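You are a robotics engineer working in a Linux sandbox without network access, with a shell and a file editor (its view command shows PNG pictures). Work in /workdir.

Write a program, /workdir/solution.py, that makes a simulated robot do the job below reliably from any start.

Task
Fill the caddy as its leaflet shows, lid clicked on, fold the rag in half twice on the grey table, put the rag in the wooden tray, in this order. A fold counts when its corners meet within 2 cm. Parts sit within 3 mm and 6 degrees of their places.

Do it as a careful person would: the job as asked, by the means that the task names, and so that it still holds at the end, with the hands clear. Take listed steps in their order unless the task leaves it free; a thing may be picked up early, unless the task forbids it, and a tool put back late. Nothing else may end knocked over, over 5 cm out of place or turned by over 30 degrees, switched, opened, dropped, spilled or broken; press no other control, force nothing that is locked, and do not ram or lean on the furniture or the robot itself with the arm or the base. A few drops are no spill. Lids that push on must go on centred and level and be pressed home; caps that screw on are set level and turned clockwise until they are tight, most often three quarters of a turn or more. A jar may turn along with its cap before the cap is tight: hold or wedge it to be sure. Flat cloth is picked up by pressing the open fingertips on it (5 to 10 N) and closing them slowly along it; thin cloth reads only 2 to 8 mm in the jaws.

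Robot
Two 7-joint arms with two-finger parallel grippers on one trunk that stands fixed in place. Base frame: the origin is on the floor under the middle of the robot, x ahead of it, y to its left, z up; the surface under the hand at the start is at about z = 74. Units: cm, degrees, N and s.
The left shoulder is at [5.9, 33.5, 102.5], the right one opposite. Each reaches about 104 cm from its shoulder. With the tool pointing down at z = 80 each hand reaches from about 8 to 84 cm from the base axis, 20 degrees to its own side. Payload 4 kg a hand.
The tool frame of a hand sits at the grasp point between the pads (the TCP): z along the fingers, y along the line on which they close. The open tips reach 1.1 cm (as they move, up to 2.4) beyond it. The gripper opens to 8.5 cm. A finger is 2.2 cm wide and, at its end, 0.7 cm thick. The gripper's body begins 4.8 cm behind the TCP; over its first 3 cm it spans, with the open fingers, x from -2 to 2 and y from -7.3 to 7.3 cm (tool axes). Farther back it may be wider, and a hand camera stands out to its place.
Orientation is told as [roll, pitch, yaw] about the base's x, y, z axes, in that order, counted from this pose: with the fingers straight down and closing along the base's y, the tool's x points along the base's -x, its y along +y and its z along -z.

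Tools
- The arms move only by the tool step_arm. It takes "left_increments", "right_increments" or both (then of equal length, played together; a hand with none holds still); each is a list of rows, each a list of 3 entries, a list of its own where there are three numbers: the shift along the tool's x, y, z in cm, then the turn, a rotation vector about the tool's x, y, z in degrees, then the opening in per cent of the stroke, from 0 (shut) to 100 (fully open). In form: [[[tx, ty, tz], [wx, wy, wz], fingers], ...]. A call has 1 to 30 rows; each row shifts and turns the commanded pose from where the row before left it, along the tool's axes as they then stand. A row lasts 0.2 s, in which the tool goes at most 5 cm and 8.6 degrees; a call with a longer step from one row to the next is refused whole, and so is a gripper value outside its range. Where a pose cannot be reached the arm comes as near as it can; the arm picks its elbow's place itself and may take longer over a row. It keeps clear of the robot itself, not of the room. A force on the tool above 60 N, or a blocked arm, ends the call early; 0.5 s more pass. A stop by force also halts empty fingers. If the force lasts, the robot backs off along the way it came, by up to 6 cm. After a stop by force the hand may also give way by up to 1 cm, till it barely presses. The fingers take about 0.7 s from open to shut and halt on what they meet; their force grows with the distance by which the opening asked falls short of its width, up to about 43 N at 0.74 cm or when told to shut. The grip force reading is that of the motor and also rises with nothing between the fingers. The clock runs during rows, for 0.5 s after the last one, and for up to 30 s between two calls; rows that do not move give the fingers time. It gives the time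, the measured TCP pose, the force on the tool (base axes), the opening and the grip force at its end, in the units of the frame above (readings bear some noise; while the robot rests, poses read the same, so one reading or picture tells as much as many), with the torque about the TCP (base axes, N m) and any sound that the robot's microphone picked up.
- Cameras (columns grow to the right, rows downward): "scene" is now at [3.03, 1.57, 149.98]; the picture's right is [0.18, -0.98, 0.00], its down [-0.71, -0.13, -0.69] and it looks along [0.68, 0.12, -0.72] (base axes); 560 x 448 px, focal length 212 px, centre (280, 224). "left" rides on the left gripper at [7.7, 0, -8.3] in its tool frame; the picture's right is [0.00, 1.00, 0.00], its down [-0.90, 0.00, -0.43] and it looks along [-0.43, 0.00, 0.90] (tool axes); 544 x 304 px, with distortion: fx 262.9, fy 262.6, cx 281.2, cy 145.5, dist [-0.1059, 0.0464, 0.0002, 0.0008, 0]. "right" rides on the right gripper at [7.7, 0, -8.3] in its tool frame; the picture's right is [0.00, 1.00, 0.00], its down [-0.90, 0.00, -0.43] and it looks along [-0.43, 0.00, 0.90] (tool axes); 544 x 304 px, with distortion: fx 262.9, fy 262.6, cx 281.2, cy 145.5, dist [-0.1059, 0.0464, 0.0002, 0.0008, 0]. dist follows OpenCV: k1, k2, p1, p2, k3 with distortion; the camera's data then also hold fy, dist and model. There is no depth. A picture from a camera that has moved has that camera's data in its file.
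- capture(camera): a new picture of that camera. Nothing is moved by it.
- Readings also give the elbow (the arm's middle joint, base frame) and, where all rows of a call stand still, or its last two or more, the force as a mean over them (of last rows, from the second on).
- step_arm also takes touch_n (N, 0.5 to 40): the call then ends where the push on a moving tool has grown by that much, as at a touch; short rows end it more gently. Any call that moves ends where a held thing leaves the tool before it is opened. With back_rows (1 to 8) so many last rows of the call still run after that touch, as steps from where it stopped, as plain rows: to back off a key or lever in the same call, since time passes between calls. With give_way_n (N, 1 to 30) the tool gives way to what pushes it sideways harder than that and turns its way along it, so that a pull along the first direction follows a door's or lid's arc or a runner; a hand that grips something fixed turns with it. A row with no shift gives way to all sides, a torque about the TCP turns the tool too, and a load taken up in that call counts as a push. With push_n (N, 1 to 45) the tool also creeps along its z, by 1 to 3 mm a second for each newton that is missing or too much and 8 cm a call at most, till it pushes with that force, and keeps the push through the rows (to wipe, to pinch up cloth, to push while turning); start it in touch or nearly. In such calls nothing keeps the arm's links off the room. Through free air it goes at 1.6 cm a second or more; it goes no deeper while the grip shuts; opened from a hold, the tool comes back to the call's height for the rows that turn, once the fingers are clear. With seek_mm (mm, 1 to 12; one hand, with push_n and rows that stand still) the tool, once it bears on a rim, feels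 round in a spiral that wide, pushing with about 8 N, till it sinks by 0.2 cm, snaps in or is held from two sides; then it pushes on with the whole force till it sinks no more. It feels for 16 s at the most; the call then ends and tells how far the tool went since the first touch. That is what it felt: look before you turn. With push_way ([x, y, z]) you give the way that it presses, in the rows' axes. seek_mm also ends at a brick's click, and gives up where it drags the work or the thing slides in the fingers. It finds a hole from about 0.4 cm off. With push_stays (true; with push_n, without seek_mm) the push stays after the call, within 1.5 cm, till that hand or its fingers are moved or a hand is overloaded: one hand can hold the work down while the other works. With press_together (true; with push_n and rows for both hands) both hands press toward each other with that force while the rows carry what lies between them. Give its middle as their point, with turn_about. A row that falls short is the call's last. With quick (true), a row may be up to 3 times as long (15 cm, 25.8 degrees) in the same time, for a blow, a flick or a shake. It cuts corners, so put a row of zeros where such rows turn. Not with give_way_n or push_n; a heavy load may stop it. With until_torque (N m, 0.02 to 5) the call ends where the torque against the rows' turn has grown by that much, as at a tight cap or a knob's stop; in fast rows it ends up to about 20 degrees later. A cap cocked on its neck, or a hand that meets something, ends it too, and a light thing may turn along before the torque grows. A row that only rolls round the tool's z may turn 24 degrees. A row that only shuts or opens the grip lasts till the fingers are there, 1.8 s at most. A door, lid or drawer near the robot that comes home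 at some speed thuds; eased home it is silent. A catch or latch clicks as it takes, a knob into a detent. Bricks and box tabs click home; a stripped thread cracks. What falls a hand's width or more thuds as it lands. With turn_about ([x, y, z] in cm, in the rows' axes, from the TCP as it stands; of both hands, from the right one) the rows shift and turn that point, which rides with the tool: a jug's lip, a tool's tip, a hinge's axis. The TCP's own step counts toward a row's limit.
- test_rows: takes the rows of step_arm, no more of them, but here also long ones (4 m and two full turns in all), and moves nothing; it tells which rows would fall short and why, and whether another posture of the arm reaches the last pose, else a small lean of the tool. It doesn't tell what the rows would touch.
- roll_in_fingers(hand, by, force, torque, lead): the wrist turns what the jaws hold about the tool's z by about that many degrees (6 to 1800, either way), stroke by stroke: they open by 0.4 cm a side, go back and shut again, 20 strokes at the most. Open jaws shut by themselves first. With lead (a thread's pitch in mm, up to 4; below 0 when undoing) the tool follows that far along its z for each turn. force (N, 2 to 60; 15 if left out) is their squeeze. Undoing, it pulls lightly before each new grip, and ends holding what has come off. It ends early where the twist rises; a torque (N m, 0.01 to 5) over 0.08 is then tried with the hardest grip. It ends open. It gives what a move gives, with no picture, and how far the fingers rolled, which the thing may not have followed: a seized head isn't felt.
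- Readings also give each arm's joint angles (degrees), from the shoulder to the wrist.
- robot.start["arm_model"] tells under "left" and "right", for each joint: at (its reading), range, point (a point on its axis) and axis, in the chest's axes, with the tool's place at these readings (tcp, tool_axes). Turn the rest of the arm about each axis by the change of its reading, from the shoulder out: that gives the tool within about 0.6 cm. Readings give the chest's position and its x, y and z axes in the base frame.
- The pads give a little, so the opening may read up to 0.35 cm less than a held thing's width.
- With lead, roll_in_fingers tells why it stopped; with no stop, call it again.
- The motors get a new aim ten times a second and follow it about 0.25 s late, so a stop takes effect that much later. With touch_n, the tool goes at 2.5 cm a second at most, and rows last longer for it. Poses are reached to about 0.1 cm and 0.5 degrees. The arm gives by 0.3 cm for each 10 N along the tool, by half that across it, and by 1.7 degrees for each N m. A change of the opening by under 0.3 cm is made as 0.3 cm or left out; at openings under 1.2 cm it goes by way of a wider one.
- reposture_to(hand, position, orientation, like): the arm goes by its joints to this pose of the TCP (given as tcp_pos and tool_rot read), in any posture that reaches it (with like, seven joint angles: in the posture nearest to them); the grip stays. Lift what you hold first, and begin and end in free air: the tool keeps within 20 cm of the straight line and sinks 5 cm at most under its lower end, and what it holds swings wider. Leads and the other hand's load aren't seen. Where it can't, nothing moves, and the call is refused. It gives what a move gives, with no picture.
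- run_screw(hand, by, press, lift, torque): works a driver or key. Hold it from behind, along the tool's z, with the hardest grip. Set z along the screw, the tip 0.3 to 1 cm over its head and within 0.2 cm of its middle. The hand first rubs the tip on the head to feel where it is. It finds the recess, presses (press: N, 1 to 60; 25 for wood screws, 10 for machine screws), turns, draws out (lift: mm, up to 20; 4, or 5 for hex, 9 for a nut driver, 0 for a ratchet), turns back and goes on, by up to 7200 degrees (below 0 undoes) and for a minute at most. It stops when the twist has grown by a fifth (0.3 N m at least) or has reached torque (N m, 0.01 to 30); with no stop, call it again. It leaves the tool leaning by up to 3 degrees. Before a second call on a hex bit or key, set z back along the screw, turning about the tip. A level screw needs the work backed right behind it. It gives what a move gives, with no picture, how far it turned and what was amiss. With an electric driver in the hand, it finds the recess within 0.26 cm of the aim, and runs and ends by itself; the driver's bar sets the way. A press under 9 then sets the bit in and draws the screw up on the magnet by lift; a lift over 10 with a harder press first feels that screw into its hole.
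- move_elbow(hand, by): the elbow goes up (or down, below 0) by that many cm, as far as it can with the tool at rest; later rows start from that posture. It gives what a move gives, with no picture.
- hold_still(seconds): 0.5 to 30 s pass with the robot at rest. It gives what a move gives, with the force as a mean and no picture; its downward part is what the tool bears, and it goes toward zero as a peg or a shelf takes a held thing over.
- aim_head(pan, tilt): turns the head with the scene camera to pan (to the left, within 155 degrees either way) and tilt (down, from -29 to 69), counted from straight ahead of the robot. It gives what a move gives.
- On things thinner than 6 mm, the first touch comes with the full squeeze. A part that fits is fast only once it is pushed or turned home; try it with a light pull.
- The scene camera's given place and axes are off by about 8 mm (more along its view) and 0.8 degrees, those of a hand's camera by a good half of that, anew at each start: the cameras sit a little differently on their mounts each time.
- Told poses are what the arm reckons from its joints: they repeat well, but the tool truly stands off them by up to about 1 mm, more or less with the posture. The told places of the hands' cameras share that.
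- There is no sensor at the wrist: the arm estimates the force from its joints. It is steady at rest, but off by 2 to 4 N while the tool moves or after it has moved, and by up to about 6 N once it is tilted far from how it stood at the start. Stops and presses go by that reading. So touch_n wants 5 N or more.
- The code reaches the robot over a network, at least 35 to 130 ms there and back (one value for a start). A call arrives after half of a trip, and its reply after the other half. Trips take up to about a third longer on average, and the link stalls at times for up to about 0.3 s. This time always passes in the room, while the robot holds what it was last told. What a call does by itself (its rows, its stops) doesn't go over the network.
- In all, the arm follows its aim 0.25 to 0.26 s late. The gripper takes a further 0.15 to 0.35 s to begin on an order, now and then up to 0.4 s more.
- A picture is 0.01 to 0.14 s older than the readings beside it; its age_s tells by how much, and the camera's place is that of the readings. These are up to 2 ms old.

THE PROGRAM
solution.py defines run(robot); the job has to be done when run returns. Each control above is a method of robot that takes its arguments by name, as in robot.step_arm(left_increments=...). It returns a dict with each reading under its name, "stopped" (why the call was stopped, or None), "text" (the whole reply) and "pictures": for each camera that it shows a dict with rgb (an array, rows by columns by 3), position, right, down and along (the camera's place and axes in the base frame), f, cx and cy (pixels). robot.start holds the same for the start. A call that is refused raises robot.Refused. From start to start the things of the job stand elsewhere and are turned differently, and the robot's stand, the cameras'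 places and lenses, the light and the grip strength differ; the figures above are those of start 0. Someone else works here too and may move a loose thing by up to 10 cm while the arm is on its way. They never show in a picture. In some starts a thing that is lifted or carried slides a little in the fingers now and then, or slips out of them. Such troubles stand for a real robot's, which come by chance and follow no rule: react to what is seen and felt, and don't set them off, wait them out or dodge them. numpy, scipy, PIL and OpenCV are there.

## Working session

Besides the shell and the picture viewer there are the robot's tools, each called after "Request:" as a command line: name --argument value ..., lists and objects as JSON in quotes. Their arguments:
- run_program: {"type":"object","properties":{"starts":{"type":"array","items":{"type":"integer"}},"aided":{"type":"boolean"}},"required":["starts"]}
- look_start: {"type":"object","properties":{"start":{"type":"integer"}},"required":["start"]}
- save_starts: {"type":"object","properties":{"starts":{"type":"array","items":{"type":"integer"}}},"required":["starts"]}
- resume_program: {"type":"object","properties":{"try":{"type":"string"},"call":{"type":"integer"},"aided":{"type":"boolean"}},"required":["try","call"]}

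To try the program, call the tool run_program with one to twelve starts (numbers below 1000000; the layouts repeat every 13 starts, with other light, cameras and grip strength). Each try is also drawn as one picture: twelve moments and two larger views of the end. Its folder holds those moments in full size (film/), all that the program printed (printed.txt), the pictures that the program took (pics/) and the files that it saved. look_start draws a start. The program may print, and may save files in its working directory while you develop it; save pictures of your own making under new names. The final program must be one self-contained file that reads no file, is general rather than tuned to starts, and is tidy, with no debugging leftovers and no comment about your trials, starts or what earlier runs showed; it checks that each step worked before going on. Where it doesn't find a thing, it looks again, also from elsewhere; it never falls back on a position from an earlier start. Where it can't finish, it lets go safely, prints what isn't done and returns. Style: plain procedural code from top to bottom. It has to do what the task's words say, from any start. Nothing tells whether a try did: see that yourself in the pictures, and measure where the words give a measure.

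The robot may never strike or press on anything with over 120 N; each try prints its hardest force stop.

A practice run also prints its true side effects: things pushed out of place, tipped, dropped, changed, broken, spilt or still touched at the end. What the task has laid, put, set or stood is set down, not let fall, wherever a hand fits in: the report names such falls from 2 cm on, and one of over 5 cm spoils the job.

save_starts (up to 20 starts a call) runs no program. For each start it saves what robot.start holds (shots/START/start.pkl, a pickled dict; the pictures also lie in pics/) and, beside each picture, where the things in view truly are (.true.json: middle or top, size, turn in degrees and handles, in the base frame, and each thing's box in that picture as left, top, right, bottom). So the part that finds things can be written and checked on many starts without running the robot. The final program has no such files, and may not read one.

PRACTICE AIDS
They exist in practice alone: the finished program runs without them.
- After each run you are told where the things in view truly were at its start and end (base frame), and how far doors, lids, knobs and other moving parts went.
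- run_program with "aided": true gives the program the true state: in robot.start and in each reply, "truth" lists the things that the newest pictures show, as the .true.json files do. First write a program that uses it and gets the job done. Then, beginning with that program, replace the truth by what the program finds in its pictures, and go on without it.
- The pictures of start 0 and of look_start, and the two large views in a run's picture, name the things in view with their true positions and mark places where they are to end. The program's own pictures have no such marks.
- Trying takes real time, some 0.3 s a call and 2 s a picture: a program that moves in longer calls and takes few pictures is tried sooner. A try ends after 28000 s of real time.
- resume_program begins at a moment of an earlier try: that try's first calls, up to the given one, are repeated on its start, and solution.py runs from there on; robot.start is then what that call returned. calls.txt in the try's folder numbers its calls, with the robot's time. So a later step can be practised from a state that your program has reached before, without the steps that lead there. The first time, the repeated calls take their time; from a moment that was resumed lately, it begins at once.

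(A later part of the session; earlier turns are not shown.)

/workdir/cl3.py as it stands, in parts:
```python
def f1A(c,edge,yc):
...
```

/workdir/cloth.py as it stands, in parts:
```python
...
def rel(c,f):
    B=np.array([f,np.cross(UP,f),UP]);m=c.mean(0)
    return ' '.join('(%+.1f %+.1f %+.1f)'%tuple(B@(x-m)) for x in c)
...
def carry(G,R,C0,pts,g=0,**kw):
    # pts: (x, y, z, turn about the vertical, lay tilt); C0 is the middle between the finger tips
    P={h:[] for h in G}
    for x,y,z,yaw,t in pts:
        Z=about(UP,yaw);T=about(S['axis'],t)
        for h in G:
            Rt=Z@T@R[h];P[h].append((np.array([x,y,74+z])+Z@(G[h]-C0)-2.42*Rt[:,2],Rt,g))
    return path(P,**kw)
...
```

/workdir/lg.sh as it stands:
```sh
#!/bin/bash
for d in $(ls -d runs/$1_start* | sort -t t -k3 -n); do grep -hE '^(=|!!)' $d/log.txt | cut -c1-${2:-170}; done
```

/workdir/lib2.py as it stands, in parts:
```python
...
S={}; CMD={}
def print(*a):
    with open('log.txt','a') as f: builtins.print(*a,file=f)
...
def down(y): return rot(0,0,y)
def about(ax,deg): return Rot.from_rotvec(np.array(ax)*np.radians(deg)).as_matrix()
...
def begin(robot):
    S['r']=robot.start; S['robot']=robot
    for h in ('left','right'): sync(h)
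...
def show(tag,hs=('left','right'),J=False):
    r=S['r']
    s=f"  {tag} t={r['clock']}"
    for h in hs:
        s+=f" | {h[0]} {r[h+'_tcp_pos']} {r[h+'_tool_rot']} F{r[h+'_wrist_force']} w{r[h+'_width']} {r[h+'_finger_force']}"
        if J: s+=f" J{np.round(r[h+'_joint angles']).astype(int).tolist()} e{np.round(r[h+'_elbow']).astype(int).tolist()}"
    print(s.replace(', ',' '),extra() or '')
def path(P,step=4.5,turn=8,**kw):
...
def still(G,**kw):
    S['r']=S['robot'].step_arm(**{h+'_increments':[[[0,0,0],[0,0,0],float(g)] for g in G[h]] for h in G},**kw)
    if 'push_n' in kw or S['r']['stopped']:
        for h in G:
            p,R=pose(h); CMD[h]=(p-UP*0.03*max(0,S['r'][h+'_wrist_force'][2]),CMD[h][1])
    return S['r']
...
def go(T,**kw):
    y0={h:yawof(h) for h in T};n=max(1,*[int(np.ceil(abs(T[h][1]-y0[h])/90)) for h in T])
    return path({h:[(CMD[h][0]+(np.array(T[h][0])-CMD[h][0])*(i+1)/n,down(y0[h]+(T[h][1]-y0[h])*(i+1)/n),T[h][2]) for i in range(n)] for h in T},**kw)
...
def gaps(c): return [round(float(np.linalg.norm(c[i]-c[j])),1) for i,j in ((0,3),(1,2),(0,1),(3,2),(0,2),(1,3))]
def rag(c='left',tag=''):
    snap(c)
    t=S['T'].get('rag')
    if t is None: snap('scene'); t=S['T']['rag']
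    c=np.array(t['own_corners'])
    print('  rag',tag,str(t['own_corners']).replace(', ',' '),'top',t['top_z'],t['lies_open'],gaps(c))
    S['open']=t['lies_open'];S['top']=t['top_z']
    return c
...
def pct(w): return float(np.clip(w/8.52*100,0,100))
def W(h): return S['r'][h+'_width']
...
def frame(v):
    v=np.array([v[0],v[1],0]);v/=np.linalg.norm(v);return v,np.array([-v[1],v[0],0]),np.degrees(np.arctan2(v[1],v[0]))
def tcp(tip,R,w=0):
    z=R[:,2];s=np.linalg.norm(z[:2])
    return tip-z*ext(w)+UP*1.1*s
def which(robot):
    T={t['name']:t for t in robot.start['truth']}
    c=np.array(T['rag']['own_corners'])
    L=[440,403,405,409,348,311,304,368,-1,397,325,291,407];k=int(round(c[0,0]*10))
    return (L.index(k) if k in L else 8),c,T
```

Request:
run_program --starts '[1,2,4,5,6,7,10,11]' --aided true

```text
start 1: the program ran to its end; ended at 76 s after 32 calls; force stops 0; side effects: none; picture: runs/019_start1/film.png
truly, at the start (base frame, cm): paste caddy middle [46.6, -33.9, 75.4], turned 108.0 degrees; paste jar middle [66.6, -29.0, 77.0], turned 3.0 degrees; sponge damper middle [69.1, -39.9, 75.7], turned -18.0 degrees; round brush middle [59.5, -38.5, 75.9], turned -86.0 degrees; jar lid middle [70.6, -48.4, 74.7], turned 173.0 degrees; rag middle [56.9, -2.7, 74.1], its own corners [[40.3, 15.1, 74.1], [42.6, -21.0, 74.1], [72.6, -19.9, 74.1], [70.3, 16.2, 74.3]], 100% lying open; grey table top [65.3, -4.0, 74.0], turned -90.0 degrees; wooden tray top [54.3, 31.5, 74.5], turned -90.0 degrees; brush rest middle [59.2, -37.1, 74.9], turned -86.0 degrees; wooden tray middle [54.3, 31.5, 75.5], turned -90.0 degrees; leaflet middle [83.3, -3.4, 87.3], turned -89.0 degrees
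truly, at the end (base frame, cm): paste caddy middle [46.6, -33.9, 75.4], turned 108.0 degrees; paste jar middle [66.6, -29.0, 77.0], turned 3.0 degrees; sponge damper middle [69.1, -39.9, 75.7], turned -18.0 degrees; round brush middle [59.5, -38.5, 75.9], turned -86.0 degrees; rag middle [47.5, -1.5, 74.2], its own corners [[39.7, 17.1, 74.2], [40.8, -19.2, 74.3], [41.0, -19.8, 74.1], [40.2, 16.3, 74.1]], 52% lying open; grey table top [65.3, -4.0, 74.0], turned -90.0 degrees; wooden tray top [54.4, 35.4, 74.5], turned -92.0 degrees; wooden tray middle [54.4, 35.4, 75.5], turned -92.0 degrees; leaflet middle [83.3, -3.4, 87.3], turned -89.0 degrees

start 2: the program ran to its end; ended at 88 s after 32 calls; force stops 0; side effects: none; picture: runs/019_start2/film.png
truly, at the start (base frame, cm): paste caddy middle [48.2, -24.2, 75.4], turned -96.0 degrees; paste jar middle [66.5, -21.1, 77.0], turned 37.0 degrees; sponge damper middle [75.7, -18.0, 75.7], turned 22.0 degrees; round brush middle [59.0, -21.1, 75.9], turned -84.0 degrees; jar lid middle [76.2, -33.6, 74.7], turned 78.0 degrees; rag middle [54.5, 4.2, 74.1], its own corners [[40.5, 24.2, 74.1], [37.7, -12.0, 74.1], [67.6, -15.1, 74.1], [70.4, 21.0, 74.3]], 100% lying open; grey table top [65.3, 6.0, 74.0], turned -90.0 degrees; wooden tray top [54.3, 41.5, 74.5], turned -90.0 degrees; brush rest middle [58.6, -19.6, 74.9], turned -84.0 degrees
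truly, at the end (base frame, cm): paste caddy middle [48.2, -24.2, 75.4], turned -96.0 degrees; paste jar middle [66.5, -21.1, 77.0], turned 37.0 degrees; sponge damper middle [75.7, -18.0, 75.7], turned 22.0 degrees; round brush middle [59.0, -21.1, 75.9], turned -84.0 degrees; rag middle [45.7, 8.2, 74.6], its own corners [[39.8, 22.9, 74.2], [36.9, 10.4, 74.1], [36.5, -8.8, 74.1], [40.6, 22.2, 74.1]], 42% lying open; grey table top [65.3, 6.0, 74.0], turned -90.0 degrees; wooden tray top [54.3, 41.5, 74.5], turned -90.0 degrees; wooden tray middle [54.3, 41.5, 75.5], turned -90.0 degrees; leaflet middle [84.1, 16.4, 87.3], turned -86.0 degrees; brush rest middle [58.6, -19.6, 74.9], turned -84.0 degrees

start 4: the program ran to its end; ended at 78 s after 32 calls; force stops 0; side effects: none; picture: runs/019_start4/film.png
truly, at the start (base frame, cm): paste caddy middle [37.7, -38.2, 75.4], turned 91.0 degrees; paste jar middle [52.9, -26.2, 77.0], turned 166.0 degrees; sponge damper middle [58.3, -37.6, 75.7], turned -145.0 degrees; round brush middle [50.0, -41.5, 75.9], turned -89.0 degrees; jar lid middle [68.3, -46.8, 74.7], turned -25.0 degrees; rag middle [51.4, -1.0, 74.1], its own corners [[34.8, 16.9, 74.1], [37.0, -19.3, 74.1], [67.1, -18.3, 74.1], [64.8, 17.8, 74.3]], 100% lying open; grey table top [60.3, -4.0, 74.0], turned -90.0 degrees; wooden tray top [49.3, 31.5, 74.5], turned -90.0 degrees; brush rest middle [49.8, -40.0, 74.9], turned -89.0 degrees
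truly, at the end (base frame, cm): paste caddy middle [37.7, -38.2, 75.4], turned 91.0 degrees; paste jar middle [52.9, -26.2, 77.0], turned 166.0 degrees; sponge damper middle [58.3, -37.6, 75.7], turned -145.0 degrees; round brush middle [50.0, -41.5, 75.9], turned -89.0 degrees; jar lid middle [68.3, -46.8, 74.7], turned -25.0 degrees; rag middle [40.0, 8.0, 74.8], its own corners [[30.0, 16.2, 74.1], [33.0, 15.7, 75.4], [32.1, -6.4, 74.1], [34.6, 19.3, 74.1]], 39% lying open; grey table top [60.3, -4.0, 74.0], turned -90.0 degrees; wooden tray top [49.4, 33.4, 74.5], turned -92.0 degrees; wooden tray middle [49.4, 33.4, 75.5], turned -92.0 degrees; leaflet middle [78.1, 3.1, 87.3], turned -92.0 degrees

start 5: the program ran to its end; ended at 77 s after 32 calls; force stops 0; side effects: none; picture: runs/019_start5/film.png
truly, at the start (base frame, cm): paste caddy middle [40.8, -48.3, 75.4], turned -2.0 degrees; paste jar middle [63.2, -32.7, 77.0], turned -65.0 degrees; sponge damper middle [71.5, -43.0, 75.7], turned 75.0 degrees; round brush middle [56.3, -37.5, 75.9], turned -87.0 degrees; jar lid middle [55.1, -50.5, 74.7], turned -12.0 degrees; rag middle [49.8, -7.5, 74.1], its own corners [[31.1, 8.1, 74.1], [37.9, -27.4, 74.1], [67.5, -22.7, 74.1], [60.8, 12.9, 74.3]], 100% lying open; grey table top [60.3, -4.0, 74.0], turned -90.0 degrees; wooden tray top [49.3, 31.5, 74.5], turned -90.0 degrees; brush rest middle [56.0, -36.0, 74.9], turned -87.0 degrees
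truly, at the end (base frame, cm): paste caddy middle [40.8, -48.3, 75.4], turned -2.0 degrees; paste jar middle [63.2, -32.7, 77.0], turned -65.0 degrees; sponge damper middle [71.5, -43.0, 75.7], turned 75.0 degrees; round brush middle [56.3, -37.5, 75.9], turned -87.0 degrees; rag middle [40.3, 7.2, 74.6], its own corners [[29.9, 15.1, 74.1], [33.8, 17.0, 75.2], [32.2, -7.9, 74.1], [34.2, 17.6, 74.1]], 40% lying open; grey table top [60.3, -4.0, 74.0], turned -90.0 degrees; wooden tray top [49.4, 33.3, 74.5], turned -92.0 degrees; wooden tray middle [49.4, 33.3, 75.5], turned -92.0 degrees; leaflet middle [78.2, 7.6, 87.3], turned -88.0 degrees

start 6: the program ran to its end; ended at 86 s after 32 calls; force stops 0; side effects: none; picture: runs/019_start6/film.png
truly, at the start (base frame, cm): paste caddy middle [34.9, -36.4, 75.4], turned -76.0 degrees; paste jar middle [56.5, -43.9, 77.0], turned 159.0 degrees; sponge damper middle [48.9, -49.3, 75.7], turned 84.0 degrees; round brush middle [51.8, -30.7, 75.9], turned -109.0 degrees; jar lid middle [70.3, -31.9, 74.7], turned -17.0 degrees; rag middle [46.5, -6.0, 74.1], its own corners [[30.4, 12.3, 74.1], [31.6, -23.9, 74.1], [61.6, -23.8, 74.1], [60.4, 12.5, 74.3]], 100% lying open; grey table top [55.3, -4.0, 74.0], turned -90.0 degrees; wooden tray top [44.3, 31.5, 74.5], turned -90.0 degrees; brush rest middle [52.1, -29.2, 74.9], turned -109.0 degrees; leaflet middle [72.6, 1.4, 87.3], turned -87.0 degrees
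truly, at the end (base frame, cm): paste caddy middle [34.9, -36.4, 75.4], turned -76.0 degrees; paste jar middle [56.5, -43.9, 77.0], turned 159.0 degrees; sponge damper middle [48.9, -49.3, 75.7], turned 84.0 degrees; round brush middle [51.8, -30.7, 75.9], turned -109.0 degrees; jar lid middle [70.3, -31.9, 74.7], turned -17.0 degrees; rag middle [36.4, 5.3, 74.7], its own corners [[27.4, 14.3, 74.1], [29.1, 15.5, 74.8], [44.7, -3.5, 74.6], [29.4, 14.4, 74.1]], 28% lying open; grey table top [55.3, -4.0, 74.0], turned -90.0 degrees; wooden tray top [44.4, 32.6, 74.5], turned -91.0 degrees; wooden tray middle [44.4, 32.6, 75.5], turned -91.0 degrees; leaflet middle [72.6, 1.4, 87.3], turned -87.0 degrees

start 7: the program ran to its end; ended at 75 s after 32 calls; force stops 0; side effects: none; picture: runs/019_start7/film.png
truly, at the start (base frame, cm): paste caddy middle [42.2, -37.1, 75.4], turned -98.0 degrees; paste jar middle [69.2, -37.2, 77.0], turned -102.0 degrees; sponge damper middle [78.5, -35.5, 75.7], turned 82.0 degrees; round brush middle [60.6, -34.1, 75.9], turned -71.0 degrees; jar lid middle [68.1, -47.2, 74.7], turned -97.0 degrees; rag middle [50.2, -5.3, 74.1], its own corners [[36.8, 15.0, 74.1], [33.0, -21.0, 74.1], [62.8, -24.9, 74.1], [66.5, 11.0, 74.3]], 100% lying open; grey table top [60.3, -4.0, 74.0], turned -90.0 degrees; wooden tray top [49.3, 31.5, 74.5], turned -90.0 degrees; brush rest middle [59.9, -32.8, 74.9], turned -71.0 degrees; wooden tray middle [49.3, 31.5, 75.5], turned -90.0 degrees; leaflet middle [77.3, -3.6, 87.3], turned -91.0 degrees
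truly, at the end (base frame, cm): paste caddy middle [42.2, -37.1, 75.4], turned -98.0 degrees; paste jar middle [69.2, -37.2, 77.0], turned -102.0 degrees; sponge damper middle [78.5, -35.5, 75.7], turned 82.0 degrees; round brush middle [60.6, -34.1, 75.9], turned -71.0 degrees; jar lid middle [68.1, -47.2, 74.7], turned -97.0 degrees; rag middle [39.7, 4.7, 74.5], its own corners [[30.8, 14.1, 74.1], [34.2, 13.2, 76.6], [30.8, -11.2, 74.1], [34.8, 16.1, 74.1]], 41% lying open; grey table top [60.3, -4.0, 74.0], turned -90.0 degrees; wooden tray top [49.5, 33.6, 74.5], turned -92.0 degrees; wooden tray middle [49.5, 33.6, 75.5], turned -92.0 degrees; leaflet middle [77.3, -3.6, 87.3], turned -91.0 degrees

start 10: the program ran to its end; ended at 93 s after 32 calls; force stops 0; side effects: none; picture: runs/019_start10/film.png
truly, at the start (base frame, cm): paste caddy middle [40.3, -34.6, 75.4], turned -56.0 degrees; paste jar middle [64.2, -27.8, 77.0], turned -100.0 degrees; sponge damper middle [69.5, -37.4, 75.7], turned -107.0 degrees; round brush middle [54.0, -28.5, 75.9], turned -90.0 degrees; jar lid middle [59.9, -37.3, 74.7], turned -167.0 degrees; rag middle [48.5, 6.7, 74.1], its own corners [[32.5, 25.1, 74.1], [33.6, -11.1, 74.1], [63.6, -11.1, 74.1], [62.5, 25.1, 74.3]], 100% lying open; grey table top [60.3, 6.0, 74.0], turned -90.0 degrees; wooden tray top [49.3, 41.5, 74.5], turned -90.0 degrees; leaflet middle [77.8, 0.9, 87.3], turned -91.0 degrees; brush rest middle [53.8, -27.0, 74.9], turned -90.0 degrees
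truly, at the end (base frame, cm): paste caddy middle [40.3, -34.6, 75.4], turned -56.0 degrees; paste jar middle [64.2, -27.8, 77.0], turned -100.0 degrees; sponge damper middle [69.5, -37.4, 75.7], turned -107.0 degrees; round brush middle [54.0, -28.5, 75.9], turned -90.0 degrees; jar lid middle [59.9, -37.3, 74.7], turned -167.0 degrees; rag middle [43.7, 12.2, 74.8], its own corners [[34.5, 18.7, 74.2], [36.3, 13.9, 74.5], [43.2, 8.4, 75.2], [35.7, 17.8, 74.1]], 23% lying open; grey table top [60.3, 6.0, 74.0], turned -90.0 degrees; wooden tray top [49.3, 41.5, 74.5], turned -90.0 degrees; wooden tray middle [49.3, 41.5, 75.5], turned -90.0 degrees; leaflet middle [77.8, 0.9, 87.3], turned -91.0 degrees

start 11: the program ran to its end; ended at 82 s after 32 calls; force stops 0; side effects: none; picture: runs/019_start11/film.png
truly, at the start (base frame, cm): paste caddy middle [36.8, -35.0, 75.4], turned 83.0 degrees; paste jar middle [55.7, -26.0, 77.0], turned 168.0 degrees; sponge damper middle [61.2, -40.3, 75.7], turned -16.0 degrees; round brush middle [51.5, -38.7, 75.9], turned -89.0 degrees; jar lid middle [64.6, -29.1, 74.7], turned -86.0 degrees; rag middle [45.3, -2.2, 74.1], its own corners [[29.1, 16.0, 74.1], [30.6, -20.2, 74.1], [60.6, -19.8, 74.1], [59.1, 16.3, 74.3]], 100% lying open; grey table top [55.3, -4.0, 74.0], turned -90.0 degrees; wooden tray top [44.3, 31.5, 74.5], turned -90.0 degrees; brush rest middle [51.3, -37.2, 74.9], turned -89.0 degrees; leaflet middle [72.6, 8.0, 87.3], turned -89.0 degrees
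truly, at the end (base frame, cm): paste caddy middle [36.8, -35.0, 75.4], turned 83.0 degrees; paste jar middle [55.7, -26.0, 77.0], turned 168.0 degrees; sponge damper middle [61.2, -40.3, 75.7], turned -16.0 degrees; round brush middle [51.5, -38.7, 75.9], turned -89.0 degrees; jar lid middle [64.6, -29.1, 74.7], turned -86.0 degrees; rag middle [37.7, 4.0, 74.7], its own corners [[28.8, 11.0, 74.2], [29.0, 12.7, 75.5], [35.4, 0.5, 74.5], [30.0, 10.1, 74.1]], 25% lying open; grey table top [55.3, -4.0, 74.0], turned -90.0 degrees; wooden tray top [44.3, 31.5, 74.5], turned -90.0 degrees; wooden tray middle [44.3, 31.5, 75.5], turned -90.0 degrees; leaflet middle [72.6, 8.0, 87.3], turned -89.0 degrees
```

```bash
cd /workdir; ./lg.sh 019 200
```

```text
== start 1 {}
= fold1A [0.29, 0.2] [-0.5  0.8  0.1] [-0.2  0.6  0.2] 75.4 open side 4.1
!! None ['left hand out of reach, approached as far as the arm can: row 4 (row 4: joint 4 at its end (1 is at the should']
= pinch [0.0, 0.0] [ -1.2  -2.1 -10. ] [ -1.8  -1.9 -10.2] top [0.0, 0.0] [-11.3  -1.7 -16.2] [-11.9  -1.5 -16.4]
= laid [ 0.4 -0.2  0.2] [-35.9  -0.1   0.3] [-36.5   0.1   0.1] [-0.4  0.2  0.1] 36.9 75.4
= END [ 0.4 -0.2  0.2] [-35.9  -0.1   0.3] [-36.5   0.1   0.1] [-0.4  0.2  0.1] 36.9 75.4
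== start 2 {'near': (-0.3, 3.1, 10), 'far': (-0.3, 3.3, 10)}
= fold1A [0.36, 0.23] [-0.7  0.7  0.1] [-0.3  0.7  0.2] 75.5 open side 4.2
= pinch [0.0, 0.0] [-0.1 -1.5  0.1] [ 0.  -1.3 -0.2] top [0.0, 0.0] [-0.1 -1.4  0.1] [-11.4  -1.6 -16.4]
!! stopped in row 17 (right hand): the held thing left the tool; the commanded pose is now the measured one ['stopped in row 17 (right hand): the held thing left the tool; the commanded pose is now th
= laid [ 0.4 -0.4  0.2] [-12.1  -3.4   0.1] [-31.3  -4.    0.1] [-0.4  0.4  0.1] 31.9 78.7
= END [ 0.4 -0.4  0.2] [-12.1  -3.4   0.1] [-31.3  -4.    0.1] [-0.4  0.4  0.1] 31.9 78.7
== start 4 {}
= fold1A [0.22, 0.22] [-0.6  0.9  0.1] [-0.2  0.7  0.2] 75.5 open side 4.0
= pinch [0.0, 0.22] [-0.  -1.3 -0.1] [-0.2 -1.6 -0.3] top [0.0, 0.22] [ 0.1 -1.3 -0.1] [-11.9  -1.8 -16.2]
= laid [-1.  -2.6  0.1] [-2.6  0.1  1. ] [-23.5  -5.1  -0.4] [1.  2.5 0.1] 25.7 78.2
= END [ 1.5 -2.5  0.1] [0.9 0.5 1.4] [-21.2  -1.1   0.1] [4.4 2.2 0.1] 25.8 78.0
== start 5 {'near': (-0.3, 3.6, 5), 'far': (-0.3, 3.8, 5)}
= fold1A [0.24, 0.19] [-0.7  0.8  0.1] [-0.3  0.7  0.2] 75.5 open side 3.9
= pinch [0.0, 0.19] [-0.1 -1.8  0.4] [-0.  -1.6 -0.3] top [0.0, 0.19] [-0.  -1.7  0.5] [-13.   -2.3 -16.3]
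= laid [-0.6 -2.5  0.1] [-2.5 -0.4  1.7] [-23.   -4.8  -2.9] [0.6 2.5 0.1] 24.8 77.7
= END [ 0.3 -2.3  0.1] [2.2 1.6 1.2] [-22.7  -0.5   0.1] [2.8 2.  0.1] 25.6 77.5
== start 6 {'near': (-0.5, 2.7, 7), 'far': (-0.5, 3, 7)}
= fold1A [0.2, 0.2] [-0.7  0.9  0.1] [-0.2  0.6  0.2] 75.5 open side 4.0
= pinch [0.17, 0.2] [-0.1 -1.2  1.3] [-1.1 -1.4 -0.3] top [0.13, 0.2] [ 0.1 -1.2  1.3] [ -9.9   8.1 -14.5]
= laid [-0.  -1.   0.1] [-2.5  0.   2.6] [-18.1  16.2   0.8] [0.1 1.  0.1] 25.0 78.1
= END [ 0.4 -0.9  0.1] [1.5 0.9 0.8] [-18.   15.8   0.6] [0.4 1.1 0.1] 24.8 78.1
== start 7 {'near': (0.4, 3.1, 3), 'far': (0.4, 3.6, 0)}
= fold1A [0.23, 0.23] [-0.6  0.8  0.1] [-0.2  0.6  0.2] 75.5 open side 4.0
= pinch [0.0, 0.31] [-0.1 -0.9 -0.1] [-0.7 -1.5 -0.2] top [0.0, 0.16] [-0.  -0.9 -0.1] [-12.6  -2.1 -16.3]
= laid [-0.6 -2.2  0.1] [-2.6  0.5  1.1] [-25.9  -6.   -0.6] [0.6 2.1 0.1] 27.8 77.6
= END [-0.7 -2.5  0.1] [-1.7  0.9  2.6] [-26.   -3.2   0.1] [1.2 1.5 0.1] 27.6 77.6
== start 10 {'near': (0.4, 3.6, 3), 'far': (0.4, 4.2, 0)}
= fold1A [0.24, 0.19] [-0.7  0.9  0.1] [-0.3  0.6  0.2] 75.5 open side 4.0
= pinch [0.32, 0.24] [-0.  -1.4 -0.1] [-0.5 -1.4 -0.3] top [0.32, 0.24] [-0.  -1.3 -0.1] [ -2.6   9.1 -10.8]
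= laid [ 0.4 -0.6  0.2] [-2.8  0.1  1.1] [-10.1   7.7   1.6] [-0.4  0.6  0.1] 13.5 77.7
= END [ 0.4 -0.6  0.2] [-4.4  1.1  0.5] [-10.1   7.8   1.2] [-0.5  0.6  0.1] 13.5 79.1
== start 11 {'near': (0.9, 3.6, 0), 'far': (0.9, 4.2, 0)}
= fold1A [0.36, 0.24] [-0.6  0.9  0.1] [-0.2  0.7  0.2] 75.4 open side 4.0
= pinch [0.44, 0.24] [-0.  -1.6 -0.3] [-1.9 -1.2 -0.3] top [0.36, 0.24] [-0.1 -1.6 -0.3] [ -2.8   8.7 -11.4]
= laid [ 0.4 -0.6  0.3] [-2.7 -0.2  1.3] [-10.3   6.1   0.7] [-0.5  0.6  0.1] 12.7 77.2
= END [ 0.4 -0.7  0.2] [ 2.1 -0.4  1.5] [-10.3   5.5   0.5] [-0.5  0.5  0.1] 13.8 77.7
```

```bash
cd /workdir; cat > cl5.py <<'E'
def release(hs,g=28):
    still({h:[g]*3 for h in hs})
    path({h:[(CMD[h][0]-CMD[h][1][:,2]*2+UP*2,CMD[h][1],g)] for h in hs},step=1)
    path({h:[(CMD[h][0]+UP*12-[6,0,0],CMD[h][1],g)] for h in hs})
def f2(c,edge,yc,w=5.3,wc=5.3,ic=2.3,inner=.75,drag=0,bias=0,bc=0,tf=14,n=7,tilt=20,pull=0):
    e=c[0]+c[3]-c[1]-c[2];ex,ey,a=frame([e[1],-e[0]]);m=c.mean(0)+bc*ey;m[2]=74
    F=(c[2]+c[3])/2-.8*ex+bias*ey;F[2]=74
    G={'right':F+(inner-1.1)*ex,'left':m+(14.6-ic)*ex};ww={'right':w,'left':wc};g={h:pct(ww[h]) for h in G}
    R={'left':about(ey,tf)@down(a+180),'right':down(a+180)}
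    go({'right':(m-12*ey-3*ex+20*UP,a+180,g['right']),'left':(G['left']+14*ey+20*UP,a+180,g['left'])})
    path({h:[(tcp(G[h],R[h],ww[h])+12*UP+(10 if h=='left' else 0)*ey,R[h],g[h]),(tcp(G[h],R[h],ww[h])+12*UP,R[h],g[h]),(tcp(G[h],R[h],ww[h])+1*UP,R[h],g[h])] for h in G});show('above',J=True)
    still({h:[g[h]]*8 for h in G},push_n=n);show('push')
    if drag:
        path({h:[(CMD[h][0]+(h=='left')*ex*drag*f,R[h],g[h]) for f in (.25,.5,.75,1,1)] for h in G},push_n=n);show('drag')
        G['left']=G['left']+drag*ex
    c1=rag('right');o='= drag %s'%((c1-c)@ex)
    still({h:list(np.linspace(g[h],0,12))+[0,0] for h in G},push_n=n);show('shut');ws=[W(h) for h in G]
    C=(G['left']+G['right'])/2;S['axis']=ex
    carry(G,R,C,[(C[0],C[1],4,0,0)],step=.7);G['left']=G['left']+pull*ex;carry(G,R,C,[(C[0]-3,C[1],19,0,0)],step=2)
    c2=rag('right','hang');print(o,ws,[W(h) for h in G],'hang',rel(c2,-ey))
    T=90-a;L=18;yc=min(yc,3 if edge<39 else 0)
    carry(G,R,C,[(edge-3,yc,L+1,T,0)],step=2,turn=5);show('out',J=True)
    carry(G,R,C,[(edge-3,yc,10,T,0),(edge+6,yc,8,T,0),(edge+L-3,yc,4.5,T,tilt*.7),(edge+L+1.5,yc,1.2,T,tilt)],step=1.5);show('laid',J=True)
    f=np.array([1.,0,0])
    release(list(G))
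    c=rag('left','end');print('= end ',rel(c,f),'MAX',max(gaps(c)),gaps(c),'top',S['top'],S['open'])
    return c
E
cat > main.py <<'E'
def run(robot):
    import os
    begin(robot);k=int(os.getcwd().split('start')[-1])
    s,c,T=which(robot)
    edge=T['grey table']['top'][0]-29;yc=T['grey table']['top'][1]
    kw=[dict(),dict(drag=.6),dict(drag=1.2),dict(ic=3.5),dict(ic=3.5,drag=.6),dict(ic=3.5,drag=1.2)][k%6]
    print('== start',k,kw)
    c=f1A(c,edge,yc);c=f2(c,edge,yc,**kw)
E
cat lib2.py cloth.py cl2.py cl3.py cl5.py main.py > solution.py; python3 mock.py 1 4
```

```text
mock ok 1 46.4
mock ok 4 46.4
```

Request:
run_program --starts '[0,1,2,3,4,5,6,7,8,9,10,11]' --aided true

```text
start 0: the program ran to its end; ended at 84 s after 25 calls; force stops 0; side effects: none; picture: runs/020_start0/film.png
truly, at the start (base frame, cm): paste caddy middle [49.2, -24.7, 75.4], turned -88.0 degrees; paste jar middle [71.3, -11.2, 77.0], turned 64.0 degrees; sponge damper middle [70.8, -19.3, 75.7], turned -79.0 degrees; round brush middle [60.2, -26.9, 75.9], turned -76.0 degrees; jar lid middle [80.4, -25.3, 74.7], turned -108.0 degrees; rag middle [59.5, 10.2, 74.1], its own corners [[44.0, 29.0, 74.1], [44.1, -7.2, 74.1], [74.1, -8.0, 74.1], [74.0, 28.2, 74.3]], 100% lying open; grey table top [70.3, 11.0, 74.0], turned -90.0 degrees; wooden tray top [59.3, 46.5, 74.5], turned -90.0 degrees; brush rest middle [59.7, -25.4, 74.9], turned -76.0 degrees
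truly, at the end (base frame, cm): paste caddy middle [49.2, -24.7, 75.4], turned -88.0 degrees; paste jar middle [71.3, -11.2, 77.0], turned 64.0 degrees; sponge damper middle [70.8, -19.3, 75.7], turned -79.0 degrees; round brush middle [60.2, -26.9, 75.9], turned -76.0 degrees; jar lid middle [80.4, -25.3, 74.7], turned -108.0 degrees; rag middle [51.8, 5.4, 74.5], its own corners [[41.2, -0.7, 74.1], [41.5, 3.4, 74.1], [39.6, 5.9, 74.1], [41.2, 4.4, 74.5]], 31% lying open; grey table top [70.3, 11.0, 74.0], turned -90.0 degrees; wooden tray top [59.3, 46.5, 74.5], turned -90.0 degrees; brush rest middle [59.7, -25.4, 74.9], turned -76.0 degrees; leaflet middle [88.9, 11.3, 87.3], turned -91.0 degrees; wooden tray middle [59.3, 46.5, 75.5], turned -90.0 degrees

start 1: the program ran to its end; ended at 79 s after 26 calls; force stops 0; side effects: none; picture: runs/020_start1/film.png
truly, at the start (base frame, cm): paste caddy middle [46.6, -33.9, 75.4], turned 108.0 degrees; paste jar middle [66.6, -29.0, 77.0], turned 3.0 degrees; sponge damper middle [69.1, -39.9, 75.7], turned -18.0 degrees; round brush middle [59.5, -38.5, 75.9], turned -86.0 degrees; jar lid middle [70.6, -48.4, 74.7], turned 173.0 degrees; rag middle [56.9, -2.7, 74.1], its own corners [[40.3, 15.1, 74.1], [42.6, -21.0, 74.1], [72.6, -19.9, 74.1], [70.3, 16.2, 74.3]], 100% lying open; grey table top [65.3, -4.0, 74.0], turned -90.0 degrees; wooden tray top [54.3, 31.5, 74.5], turned -90.0 degrees; brush rest middle [59.2, -37.1, 74.9], turned -86.0 degrees; wooden tray middle [54.3, 31.5, 75.5], turned -90.0 degrees; leaflet middle [83.3, -3.4, 87.3], turned -89.0 degrees
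truly, at the end (base frame, cm): paste caddy middle [46.6, -33.9, 75.4], turned 108.0 degrees; paste jar middle [66.6, -29.0, 77.0], turned 3.0 degrees; sponge damper middle [69.1, -39.9, 75.7], turned -18.0 degrees; round brush middle [59.5, -38.5, 75.9], turned -86.0 degrees; jar lid middle [70.6, -48.4, 74.7], turned 173.0 degrees; rag middle [47.2, 2.5, 75.3], its own corners [[35.7, 0.6, 74.1], [41.7, -7.0, 74.2], [42.5, 7.1, 74.1], [35.9, 2.7, 74.1]], 26% lying open; grey table top [65.3, -4.0, 74.0], turned -90.0 degrees; wooden tray top [54.3, 31.5, 74.5], turned -90.0 degrees; brush rest middle [59.2, -37.1, 74.9], turned -86.0 degrees; wooden tray middle [54.3, 31.5, 75.5], turned -90.0 degrees; leaflet middle [83.3, -3.4, 87.3], turned -89.0 degrees

start 2: the program ran to its end; ended at 93 s after 26 calls; force stops 0; side effects: none; picture: runs/020_start2/film.png
truly, at the start (base frame, cm): paste caddy middle [48.2, -24.2, 75.4], turned -96.0 degrees; paste jar middle [66.5, -21.1, 77.0], turned 37.0 degrees; sponge damper middle [75.7, -18.0, 75.7], turned 22.0 degrees; round brush middle [59.0, -21.1, 75.9], turned -84.0 degrees; jar lid middle [76.2, -33.6, 74.7], turned 78.0 degrees; rag middle [54.5, 4.2, 74.1], its own corners [[40.5, 24.2, 74.1], [37.7, -12.0, 74.1], [67.6, -15.1, 74.1], [70.4, 21.0, 74.3]], 100% lying open; grey table top [65.3, 6.0, 74.0], turned -90.0 degrees; wooden tray top [54.3, 41.5, 74.5], turned -90.0 degrees; brush rest middle [58.6, -19.6, 74.9], turned -84.0 degrees
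truly, at the end (base frame, cm): paste caddy middle [48.2, -24.2, 75.4], turned -96.0 degrees; paste jar middle [66.5, -21.1, 77.0], turned 37.0 degrees; sponge damper middle [75.7, -18.0, 75.7], turned 22.0 degrees; round brush middle [59.0, -21.1, 75.9], turned -84.0 degrees; jar lid middle [76.2, -33.6, 74.7], turned 78.0 degrees; rag middle [48.0, 7.7, 74.7], its own corners [[37.6, 1.6, 74.1], [43.7, 3.3, 74.1], [35.9, 7.0, 74.1], [37.7, 3.9, 74.1]], 29% lying open; grey table top [65.3, 6.0, 74.0], turned -90.0 degrees; wooden tray top [54.3, 41.5, 74.5], turned -90.0 degrees; brush rest middle [58.6, -19.6, 74.9], turned -84.0 degrees; leaflet middle [84.1, 16.4, 87.3], turned -86.0 degrees; wooden tray middle [54.3, 41.5, 75.5], turned -90.0 degrees

start 3: the program ran to its end; ended at 83 s after 25 calls; force stops 0; side effects: none; picture: runs/020_start3/film.png
truly, at the start (base frame, cm): paste caddy middle [45.9, -30.1, 75.4], turned -63.0 degrees; paste jar middle [67.7, -31.6, 77.0], turned 69.0 degrees; sponge damper middle [80.6, -36.9, 75.7], turned -163.0 degrees; round brush middle [60.0, -30.7, 75.9], turned -80.0 degrees; jar lid middle [69.1, -44.3, 74.7], turned 120.0 degrees; rag middle [56.0, 3.4, 74.1], its own corners [[40.9, 22.5, 74.1], [40.2, -13.7, 74.1], [70.2, -15.1, 74.1], [70.9, 21.1, 74.3]], 100% lying open; grey table top [65.3, 1.0, 74.0], turned -90.0 degrees; wooden tray top [54.3, 36.5, 74.5], turned -90.0 degrees; brush rest middle [59.6, -29.3, 74.9], turned -80.0 degrees; wooden tray middle [54.3, 36.5, 75.5], turned -90.0 degrees; leaflet middle [83.9, 7.4, 87.3], turned -91.0 degrees
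truly, at the end (base frame, cm): paste caddy middle [45.9, -30.1, 75.4], turned -63.0 degrees; paste jar middle [67.7, -31.6, 77.0], turned 69.0 degrees; sponge damper middle [80.6, -36.9, 75.7], turned -163.0 degrees; round brush middle [60.0, -30.7, 75.9], turned -80.0 degrees; jar lid middle [69.1, -44.3, 74.7], turned 120.0 degrees; rag middle [48.8, 3.9, 74.5], its own corners [[39.3, -3.2, 74.4], [39.7, -1.5, 74.1], [39.5, -2.9, 74.1], [39.7, -1.8, 74.4]], 26% lying open; grey table top [65.3, 1.0, 74.0], turned -90.0 degrees; wooden tray top [54.3, 36.5, 74.5], turned -90.0 degrees; brush rest middle [59.6, -29.3, 74.9], turned -80.0 degrees; leaflet middle [83.9, 7.4, 87.3], turned -91.0 degrees; wooden tray middle [54.3, 36.5, 75.5], turned -90.0 degrees

start 4: the program ran to its end; ended at 75 s after 26 calls; force stops 0; side effects: none; picture: runs/020_start4/film.png
truly, at the start (base frame, cm): paste caddy middle [37.7, -38.2, 75.4], turned 91.0 degrees; paste jar middle [52.9, -26.2, 77.0], turned 166.0 degrees; sponge damper middle [58.3, -37.6, 75.7], turned -145.0 degrees; round brush middle [50.0, -41.5, 75.9], turned -89.0 degrees; jar lid middle [68.3, -46.8, 74.7], turned -25.0 degrees; rag middle [51.4, -1.0, 74.1], its own corners [[34.8, 16.9, 74.1], [37.0, -19.3, 74.1], [67.1, -18.3, 74.1], [64.8, 17.8, 74.3]], 100% lying open; grey table top [60.3, -4.0, 74.0], turned -90.0 degrees; wooden tray top [49.3, 31.5, 74.5], turned -90.0 degrees; brush rest middle [49.8, -40.0, 74.9], turned -89.0 degrees
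truly, at the end (base frame, cm): paste caddy middle [37.7, -38.2, 75.4], turned 91.0 degrees; paste jar middle [52.9, -26.2, 77.0], turned 166.0 degrees; sponge damper middle [58.3, -37.6, 75.7], turned -145.0 degrees; round brush middle [50.0, -41.5, 75.9], turned -89.0 degrees; jar lid middle [68.3, -46.8, 74.7], turned -25.0 degrees; rag middle [43.6, -1.5, 74.7], its own corners [[33.0, -5.7, 74.1], [41.1, -8.3, 75.0], [34.7, -9.0, 74.1], [35.1, -7.8, 74.3]], 28% lying open; grey table top [60.3, -4.0, 74.0], turned -90.0 degrees; wooden tray top [49.3, 31.5, 74.5], turned -90.0 degrees; leaflet middle [78.1, 3.1, 87.3], turned -92.0 degrees; wooden tray middle [49.3, 31.5, 75.5], turned -90.0 degrees; brush rest middle [49.8, -40.0, 74.9], turned -89.0 degrees

start 5: the program ran to its end; ended at 77 s after 26 calls; force stops 0; side effects: none; picture: runs/020_start5/film.png
truly, at the start (base frame, cm): paste caddy middle [40.8, -48.3, 75.4], turned -2.0 degrees; paste jar middle [63.2, -32.7, 77.0], turned -65.0 degrees; sponge damper middle [71.5, -43.0, 75.7], turned 75.0 degrees; round brush middle [56.3, -37.5, 75.9], turned -87.0 degrees; jar lid middle [55.1, -50.5, 74.7], turned -12.0 degrees; rag middle [49.8, -7.5, 74.1], its own corners [[31.1, 8.1, 74.1], [37.9, -27.4, 74.1], [67.5, -22.7, 74.1], [60.8, 12.9, 74.3]], 100% lying open; grey table top [60.3, -4.0, 74.0], turned -90.0 degrees; wooden tray top [49.3, 31.5, 74.5], turned -90.0 degrees; brush rest middle [56.0, -36.0, 74.9], turned -87.0 degrees
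truly, at the end (base frame, cm): paste caddy middle [40.8, -48.3, 75.4], turned -2.0 degrees; paste jar middle [63.2, -32.7, 77.0], turned -65.0 degrees; sponge damper middle [71.5, -43.0, 75.7], turned 75.0 degrees; round brush middle [56.3, -37.5, 75.9], turned -87.0 degrees; jar lid middle [55.1, -50.5, 74.7], turned -12.0 degrees; rag middle [44.0, -0.7, 74.7], its own corners [[34.2, -7.0, 74.4], [35.3, -3.7, 74.1], [34.6, -7.8, 74.1], [34.9, -7.1, 74.3]], 27% lying open; grey table top [60.3, -4.0, 74.0], turned -90.0 degrees; wooden tray top [49.3, 31.5, 74.5], turned -90.0 degrees; brush rest middle [56.0, -36.0, 74.9], turned -87.0 degrees; leaflet middle [78.2, 7.6, 87.3], turned -88.0 degrees; wooden tray middle [49.3, 31.5, 75.5], turned -90.0 degrees

start 6: the program ran to its end; ended at 73 s after 25 calls; force stops 0; side effects: none; picture: runs/020_start6/film.png
truly, at the start (base frame, cm): paste caddy middle [34.9, -36.4, 75.4], turned -76.0 degrees; paste jar middle [56.5, -43.9, 77.0], turned 159.0 degrees; sponge damper middle [48.9, -49.3, 75.7], turned 84.0 degrees; round brush middle [51.8, -30.7, 75.9], turned -109.0 degrees; jar lid middle [70.3, -31.9, 74.7], turned -17.0 degrees; rag middle [46.5, -6.0, 74.1], its own corners [[30.4, 12.3, 74.1], [31.6, -23.9, 74.1], [61.6, -23.8, 74.1], [60.4, 12.5, 74.3]], 100% lying open; grey table top [55.3, -4.0, 74.0], turned -90.0 degrees; wooden tray top [44.3, 31.5, 74.5], turned -90.0 degrees; brush rest middle [52.1, -29.2, 74.9], turned -109.0 degrees; leaflet middle [72.6, 1.4, 87.3], turned -87.0 degrees
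truly, at the end (base frame, cm): paste caddy middle [34.9, -36.4, 75.4], turned -76.0 degrees; paste jar middle [56.5, -43.9, 77.0], turned 159.0 degrees; sponge damper middle [48.9, -49.3, 75.7], turned 84.0 degrees; round brush middle [51.8, -30.7, 75.9], turned -109.0 degrees; jar lid middle [70.3, -31.9, 74.7], turned -17.0 degrees; rag middle [37.2, 2.9, 74.7], its own corners [[27.0, -3.2, 74.1], [26.8, 2.7, 74.1], [25.2, 7.6, 74.1], [26.4, 5.8, 74.8]], 32% lying open; grey table top [55.3, -4.0, 74.0], turned -90.0 degrees; wooden tray top [44.3, 31.5, 74.5], turned -90.0 degrees; brush rest middle [52.1, -29.2, 74.9], turned -109.0 degrees; leaflet middle [72.6, 1.4, 87.3], turned -87.0 degrees; wooden tray middle [44.3, 31.5, 75.5], turned -90.0 degrees

start 7: the program ran to its end; ended at 79 s after 26 calls; force stops 0; side effects: none; picture: runs/020_start7/film.png
truly, at the start (base frame, cm): paste caddy middle [42.2, -37.1, 75.4], turned -98.0 degrees; paste jar middle [69.2, -37.2, 77.0], turned -102.0 degrees; sponge damper middle [78.5, -35.5, 75.7], turned 82.0 degrees; round brush middle [60.6, -34.1, 75.9], turned -71.0 degrees; jar lid middle [68.1, -47.2, 74.7], turned -97.0 degrees; rag middle [50.2, -5.3, 74.1], its own corners [[36.8, 15.0, 74.1], [33.0, -21.0, 74.1], [62.8, -24.9, 74.1], [66.5, 11.0, 74.3]], 100% lying open; grey table top [60.3, -4.0, 74.0], turned -90.0 degrees; wooden tray top [49.3, 31.5, 74.5], turned -90.0 degrees; brush rest middle [59.9, -32.8, 74.9], turned -71.0 degrees; wooden tray middle [49.3, 31.5, 75.5], turned -90.0 degrees; leaflet middle [77.3, -3.6, 87.3], turned -91.0 degrees
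truly, at the end (base frame, cm): paste caddy middle [42.2, -37.1, 75.4], turned -98.0 degrees; paste jar middle [69.2, -37.2, 77.0], turned -102.0 degrees; sponge damper middle [78.5, -35.5, 75.7], turned 82.0 degrees; round brush middle [60.6, -34.1, 75.9], turned -71.0 degrees; jar lid middle [68.1, -47.2, 74.7], turned -97.0 degrees; rag middle [42.9, 0.2, 74.5], its own corners [[33.4, -7.3, 74.1], [33.8, -4.7, 74.1], [30.9, -1.6, 74.1], [32.9, -3.9, 74.1]], 30% lying open; grey table top [60.3, -4.0, 74.0], turned -90.0 degrees; wooden tray top [49.3, 31.5, 74.5], turned -90.0 degrees; brush rest middle [59.9, -32.8, 74.9], turned -71.0 degrees; leaflet middle [77.3, -3.6, 87.3], turned -91.0 degrees; wooden tray middle [49.3, 31.5, 75.5], turned -90.0 degrees

start 8: the program ran to its end; ended at 93 s after 26 calls; force stops 0; side effects: none; picture: runs/020_start8/film.png
truly, at the start (base frame, cm): paste caddy middle [46.1, -33.7, 75.4], turned 92.0 degrees; paste jar middle [72.5, -24.0, 77.0], turned 106.0 degrees; sponge damper middle [58.5, -22.7, 75.7], turned -50.0 degrees; round brush middle [64.3, -35.4, 75.9], turned -94.0 degrees; jar lid middle [85.3, -22.6, 74.7], turned 16.0 degrees; rag middle [56.3, 2.5, 74.1], its own corners [[40.9, 21.4, 74.1], [40.8, -14.8, 74.1], [70.8, -15.8, 74.1], [70.9, 20.4, 74.3]], 100% lying open; grey table top [65.3, 1.0, 74.0], turned -90.0 degrees; wooden tray top [54.3, 36.5, 74.5], turned -90.0 degrees; leaflet middle [83.0, 8.5, 87.3], turned -92.0 degrees; brush rest middle [64.3, -33.9, 74.9], turned -94.0 degrees; wooden tray middle [54.3, 36.5, 75.5], turned -90.0 degrees
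truly, at the end (base frame, cm): paste caddy middle [46.1, -33.7, 75.4], turned 92.0 degrees; paste jar middle [72.5, -24.0, 77.0], turned 106.0 degrees; sponge damper middle [58.5, -22.7, 75.7], turned -50.0 degrees; round brush middle [64.3, -35.4, 75.9], turned -94.0 degrees; jar lid middle [85.3, -22.6, 74.7], turned 16.0 degrees; rag middle [46.7, 7.7, 74.6], its own corners [[35.4, 8.3, 74.4], [36.5, 5.6, 74.1], [35.7, 5.4, 74.3], [35.1, 9.9, 74.1]], 27% lying open; grey table top [65.3, 1.0, 74.0], turned -90.0 degrees; wooden tray top [54.3, 36.5, 74.5], turned -90.0 degrees; leaflet middle [83.0, 8.5, 87.3], turned -92.0 degrees; wooden tray middle [54.3, 36.5, 75.5], turned -90.0 degrees; brush rest middle [64.3, -33.9, 74.9], turned -94.0 degrees

start 9: the program ran to its end; ended at 89 s after 25 calls; force stops 0; side effects: none; picture: runs/020_start9/film.png
truly, at the start (base frame, cm): paste caddy middle [47.0, -28.0, 75.4], turned -72.0 degrees; paste jar middle [75.1, -22.7, 77.0], turned -108.0 degrees; sponge damper middle [66.7, -17.1, 75.7], turned -170.0 degrees; round brush middle [63.6, -31.2, 75.9], turned -125.0 degrees; jar lid middle [80.5, -33.9, 74.7], turned -42.0 degrees; rag middle [55.8, 8.2, 74.1], its own corners [[39.7, 26.5, 74.1], [40.9, -9.7, 74.1], [71.0, -9.5, 74.1], [69.8, 26.6, 74.3]], 100% lying open; grey table top [65.3, 6.0, 74.0], turned -90.0 degrees; wooden tray top [54.3, 41.5, 74.5], turned -90.0 degrees; leaflet middle [84.2, 18.6, 87.3], turned -87.0 degrees; brush rest middle [64.3, -29.9, 74.9], turned -125.0 degrees; wooden tray middle [54.3, 41.5, 75.5], turned -90.0 degrees
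truly, at the end (base frame, cm): paste caddy middle [47.0, -28.0, 75.4], turned -72.0 degrees; paste jar middle [75.1, -22.7, 77.0], turned -108.0 degrees; sponge damper middle [66.7, -17.1, 75.7], turned -170.0 degrees; round brush middle [63.6, -31.2, 75.9], turned -125.0 degrees; jar lid middle [80.5, -33.9, 74.7], turned -42.0 degrees; rag middle [48.9, 5.8, 74.5], its own corners [[40.3, -2.3, 74.2], [40.0, 0.3, 74.1], [40.0, -0.9, 74.1], [40.3, -1.5, 74.1]], 27% lying open; grey table top [65.3, 6.0, 74.0], turned -90.0 degrees; wooden tray top [54.3, 41.5, 74.5], turned -90.0 degrees; brush rest middle [64.3, -29.9, 74.9], turned -125.0 degrees; leaflet middle [84.2, 18.6, 87.3], turned -87.0 degrees; wooden tray middle [54.3, 41.5, 75.5], turned -90.0 degrees

start 10: the program ran to its end; ended at 89 s after 26 calls; force stops 0; side effects: none; picture: runs/020_start10/film.png
truly, at the start (base frame, cm): paste caddy middle [40.3, -34.6, 75.4], turned -56.0 degrees; paste jar middle [64.2, -27.8, 77.0], turned -100.0 degrees; sponge damper middle [69.5, -37.4, 75.7], turned -107.0 degrees; round brush middle [54.0, -28.5, 75.9], turned -90.0 degrees; jar lid middle [59.9, -37.3, 74.7], turned -167.0 degrees; rag middle [48.5, 6.7, 74.1], its own corners [[32.5, 25.1, 74.1], [33.6, -11.1, 74.1], [63.6, -11.1, 74.1], [62.5, 25.1, 74.3]], 100% lying open; grey table top [60.3, 6.0, 74.0], turned -90.0 degrees; wooden tray top [49.3, 41.5, 74.5], turned -90.0 degrees; leaflet middle [77.8, 0.9, 87.3], turned -91.0 degrees; brush rest middle [53.8, -27.0, 74.9], turned -90.0 degrees
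truly, at the end (base frame, cm): paste caddy middle [40.3, -34.6, 75.4], turned -56.0 degrees; paste jar middle [64.2, -27.8, 77.0], turned -100.0 degrees; sponge damper middle [69.5, -37.4, 75.7], turned -107.0 degrees; round brush middle [54.0, -28.5, 75.9], turned -90.0 degrees; jar lid middle [59.9, -37.3, 74.7], turned -167.0 degrees; rag middle [45.1, 5.9, 74.7], its own corners [[34.4, -0.2, 74.1], [36.4, 2.7, 74.1], [36.3, -0.4, 74.1], [35.7, -1.1, 74.1]], 27% lying open; grey table top [60.3, 6.0, 74.0], turned -90.0 degrees; wooden tray top [49.3, 41.5, 74.5], turned -90.0 degrees; brush rest middle [53.8, -27.0, 74.9], turned -90.0 degrees; leaflet middle [77.8, 0.9, 87.3], turned -91.0 degrees; wooden tray middle [49.3, 41.5, 75.5], turned -90.0 degrees

start 11: the program ran to its end; ended at 78 s after 26 calls; force stops 0; side effects: none; picture: runs/020_start11/film.png
truly, at the start (base frame, cm): paste caddy middle [36.8, -35.0, 75.4], turned 83.0 degrees; paste jar middle [55.7, -26.0, 77.0], turned 168.0 degrees; sponge damper middle [61.2, -40.3, 75.7], turned -16.0 degrees; round brush middle [51.5, -38.7, 75.9], turned -89.0 degrees; jar lid middle [64.6, -29.1, 74.7], turned -86.0 degrees; rag middle [45.3, -2.2, 74.1], its own corners [[29.1, 16.0, 74.1], [30.6, -20.2, 74.1], [60.6, -19.8, 74.1], [59.1, 16.3, 74.3]], 100% lying open; grey table top [55.3, -4.0, 74.0], turned -90.0 degrees; wooden tray top [44.3, 31.5, 74.5], turned -90.0 degrees; brush rest middle [51.3, -37.2, 74.9], turned -89.0 degrees; leaflet middle [72.6, 8.0, 87.3], turned -89.0 degrees
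truly, at the end (base frame, cm): paste caddy middle [36.8, -35.0, 75.4], turned 83.0 degrees; paste jar middle [55.7, -26.0, 77.0], turned 168.0 degrees; sponge damper middle [61.2, -40.3, 75.7], turned -16.0 degrees; round brush middle [51.5, -38.7, 75.9], turned -89.0 degrees; jar lid middle [64.6, -29.1, 74.7], turned -86.0 degrees; rag middle [36.2, 2.3, 74.7], its own corners [[28.6, -6.2, 74.1], [27.6, -3.1, 74.1], [23.5, 8.4, 74.0], [24.8, 5.8, 74.1]], 31% lying open; grey table top [55.3, -4.0, 74.0], turned -90.0 degrees; wooden tray top [44.3, 31.5, 74.5], turned -90.0 degrees; leaflet middle [72.6, 8.0, 87.3], turned -89.0 degrees; wooden tray middle [44.3, 31.5, 75.5], turned -90.0 degrees; brush rest middle [51.3, -37.2, 74.9], turned -89.0 degrees
```

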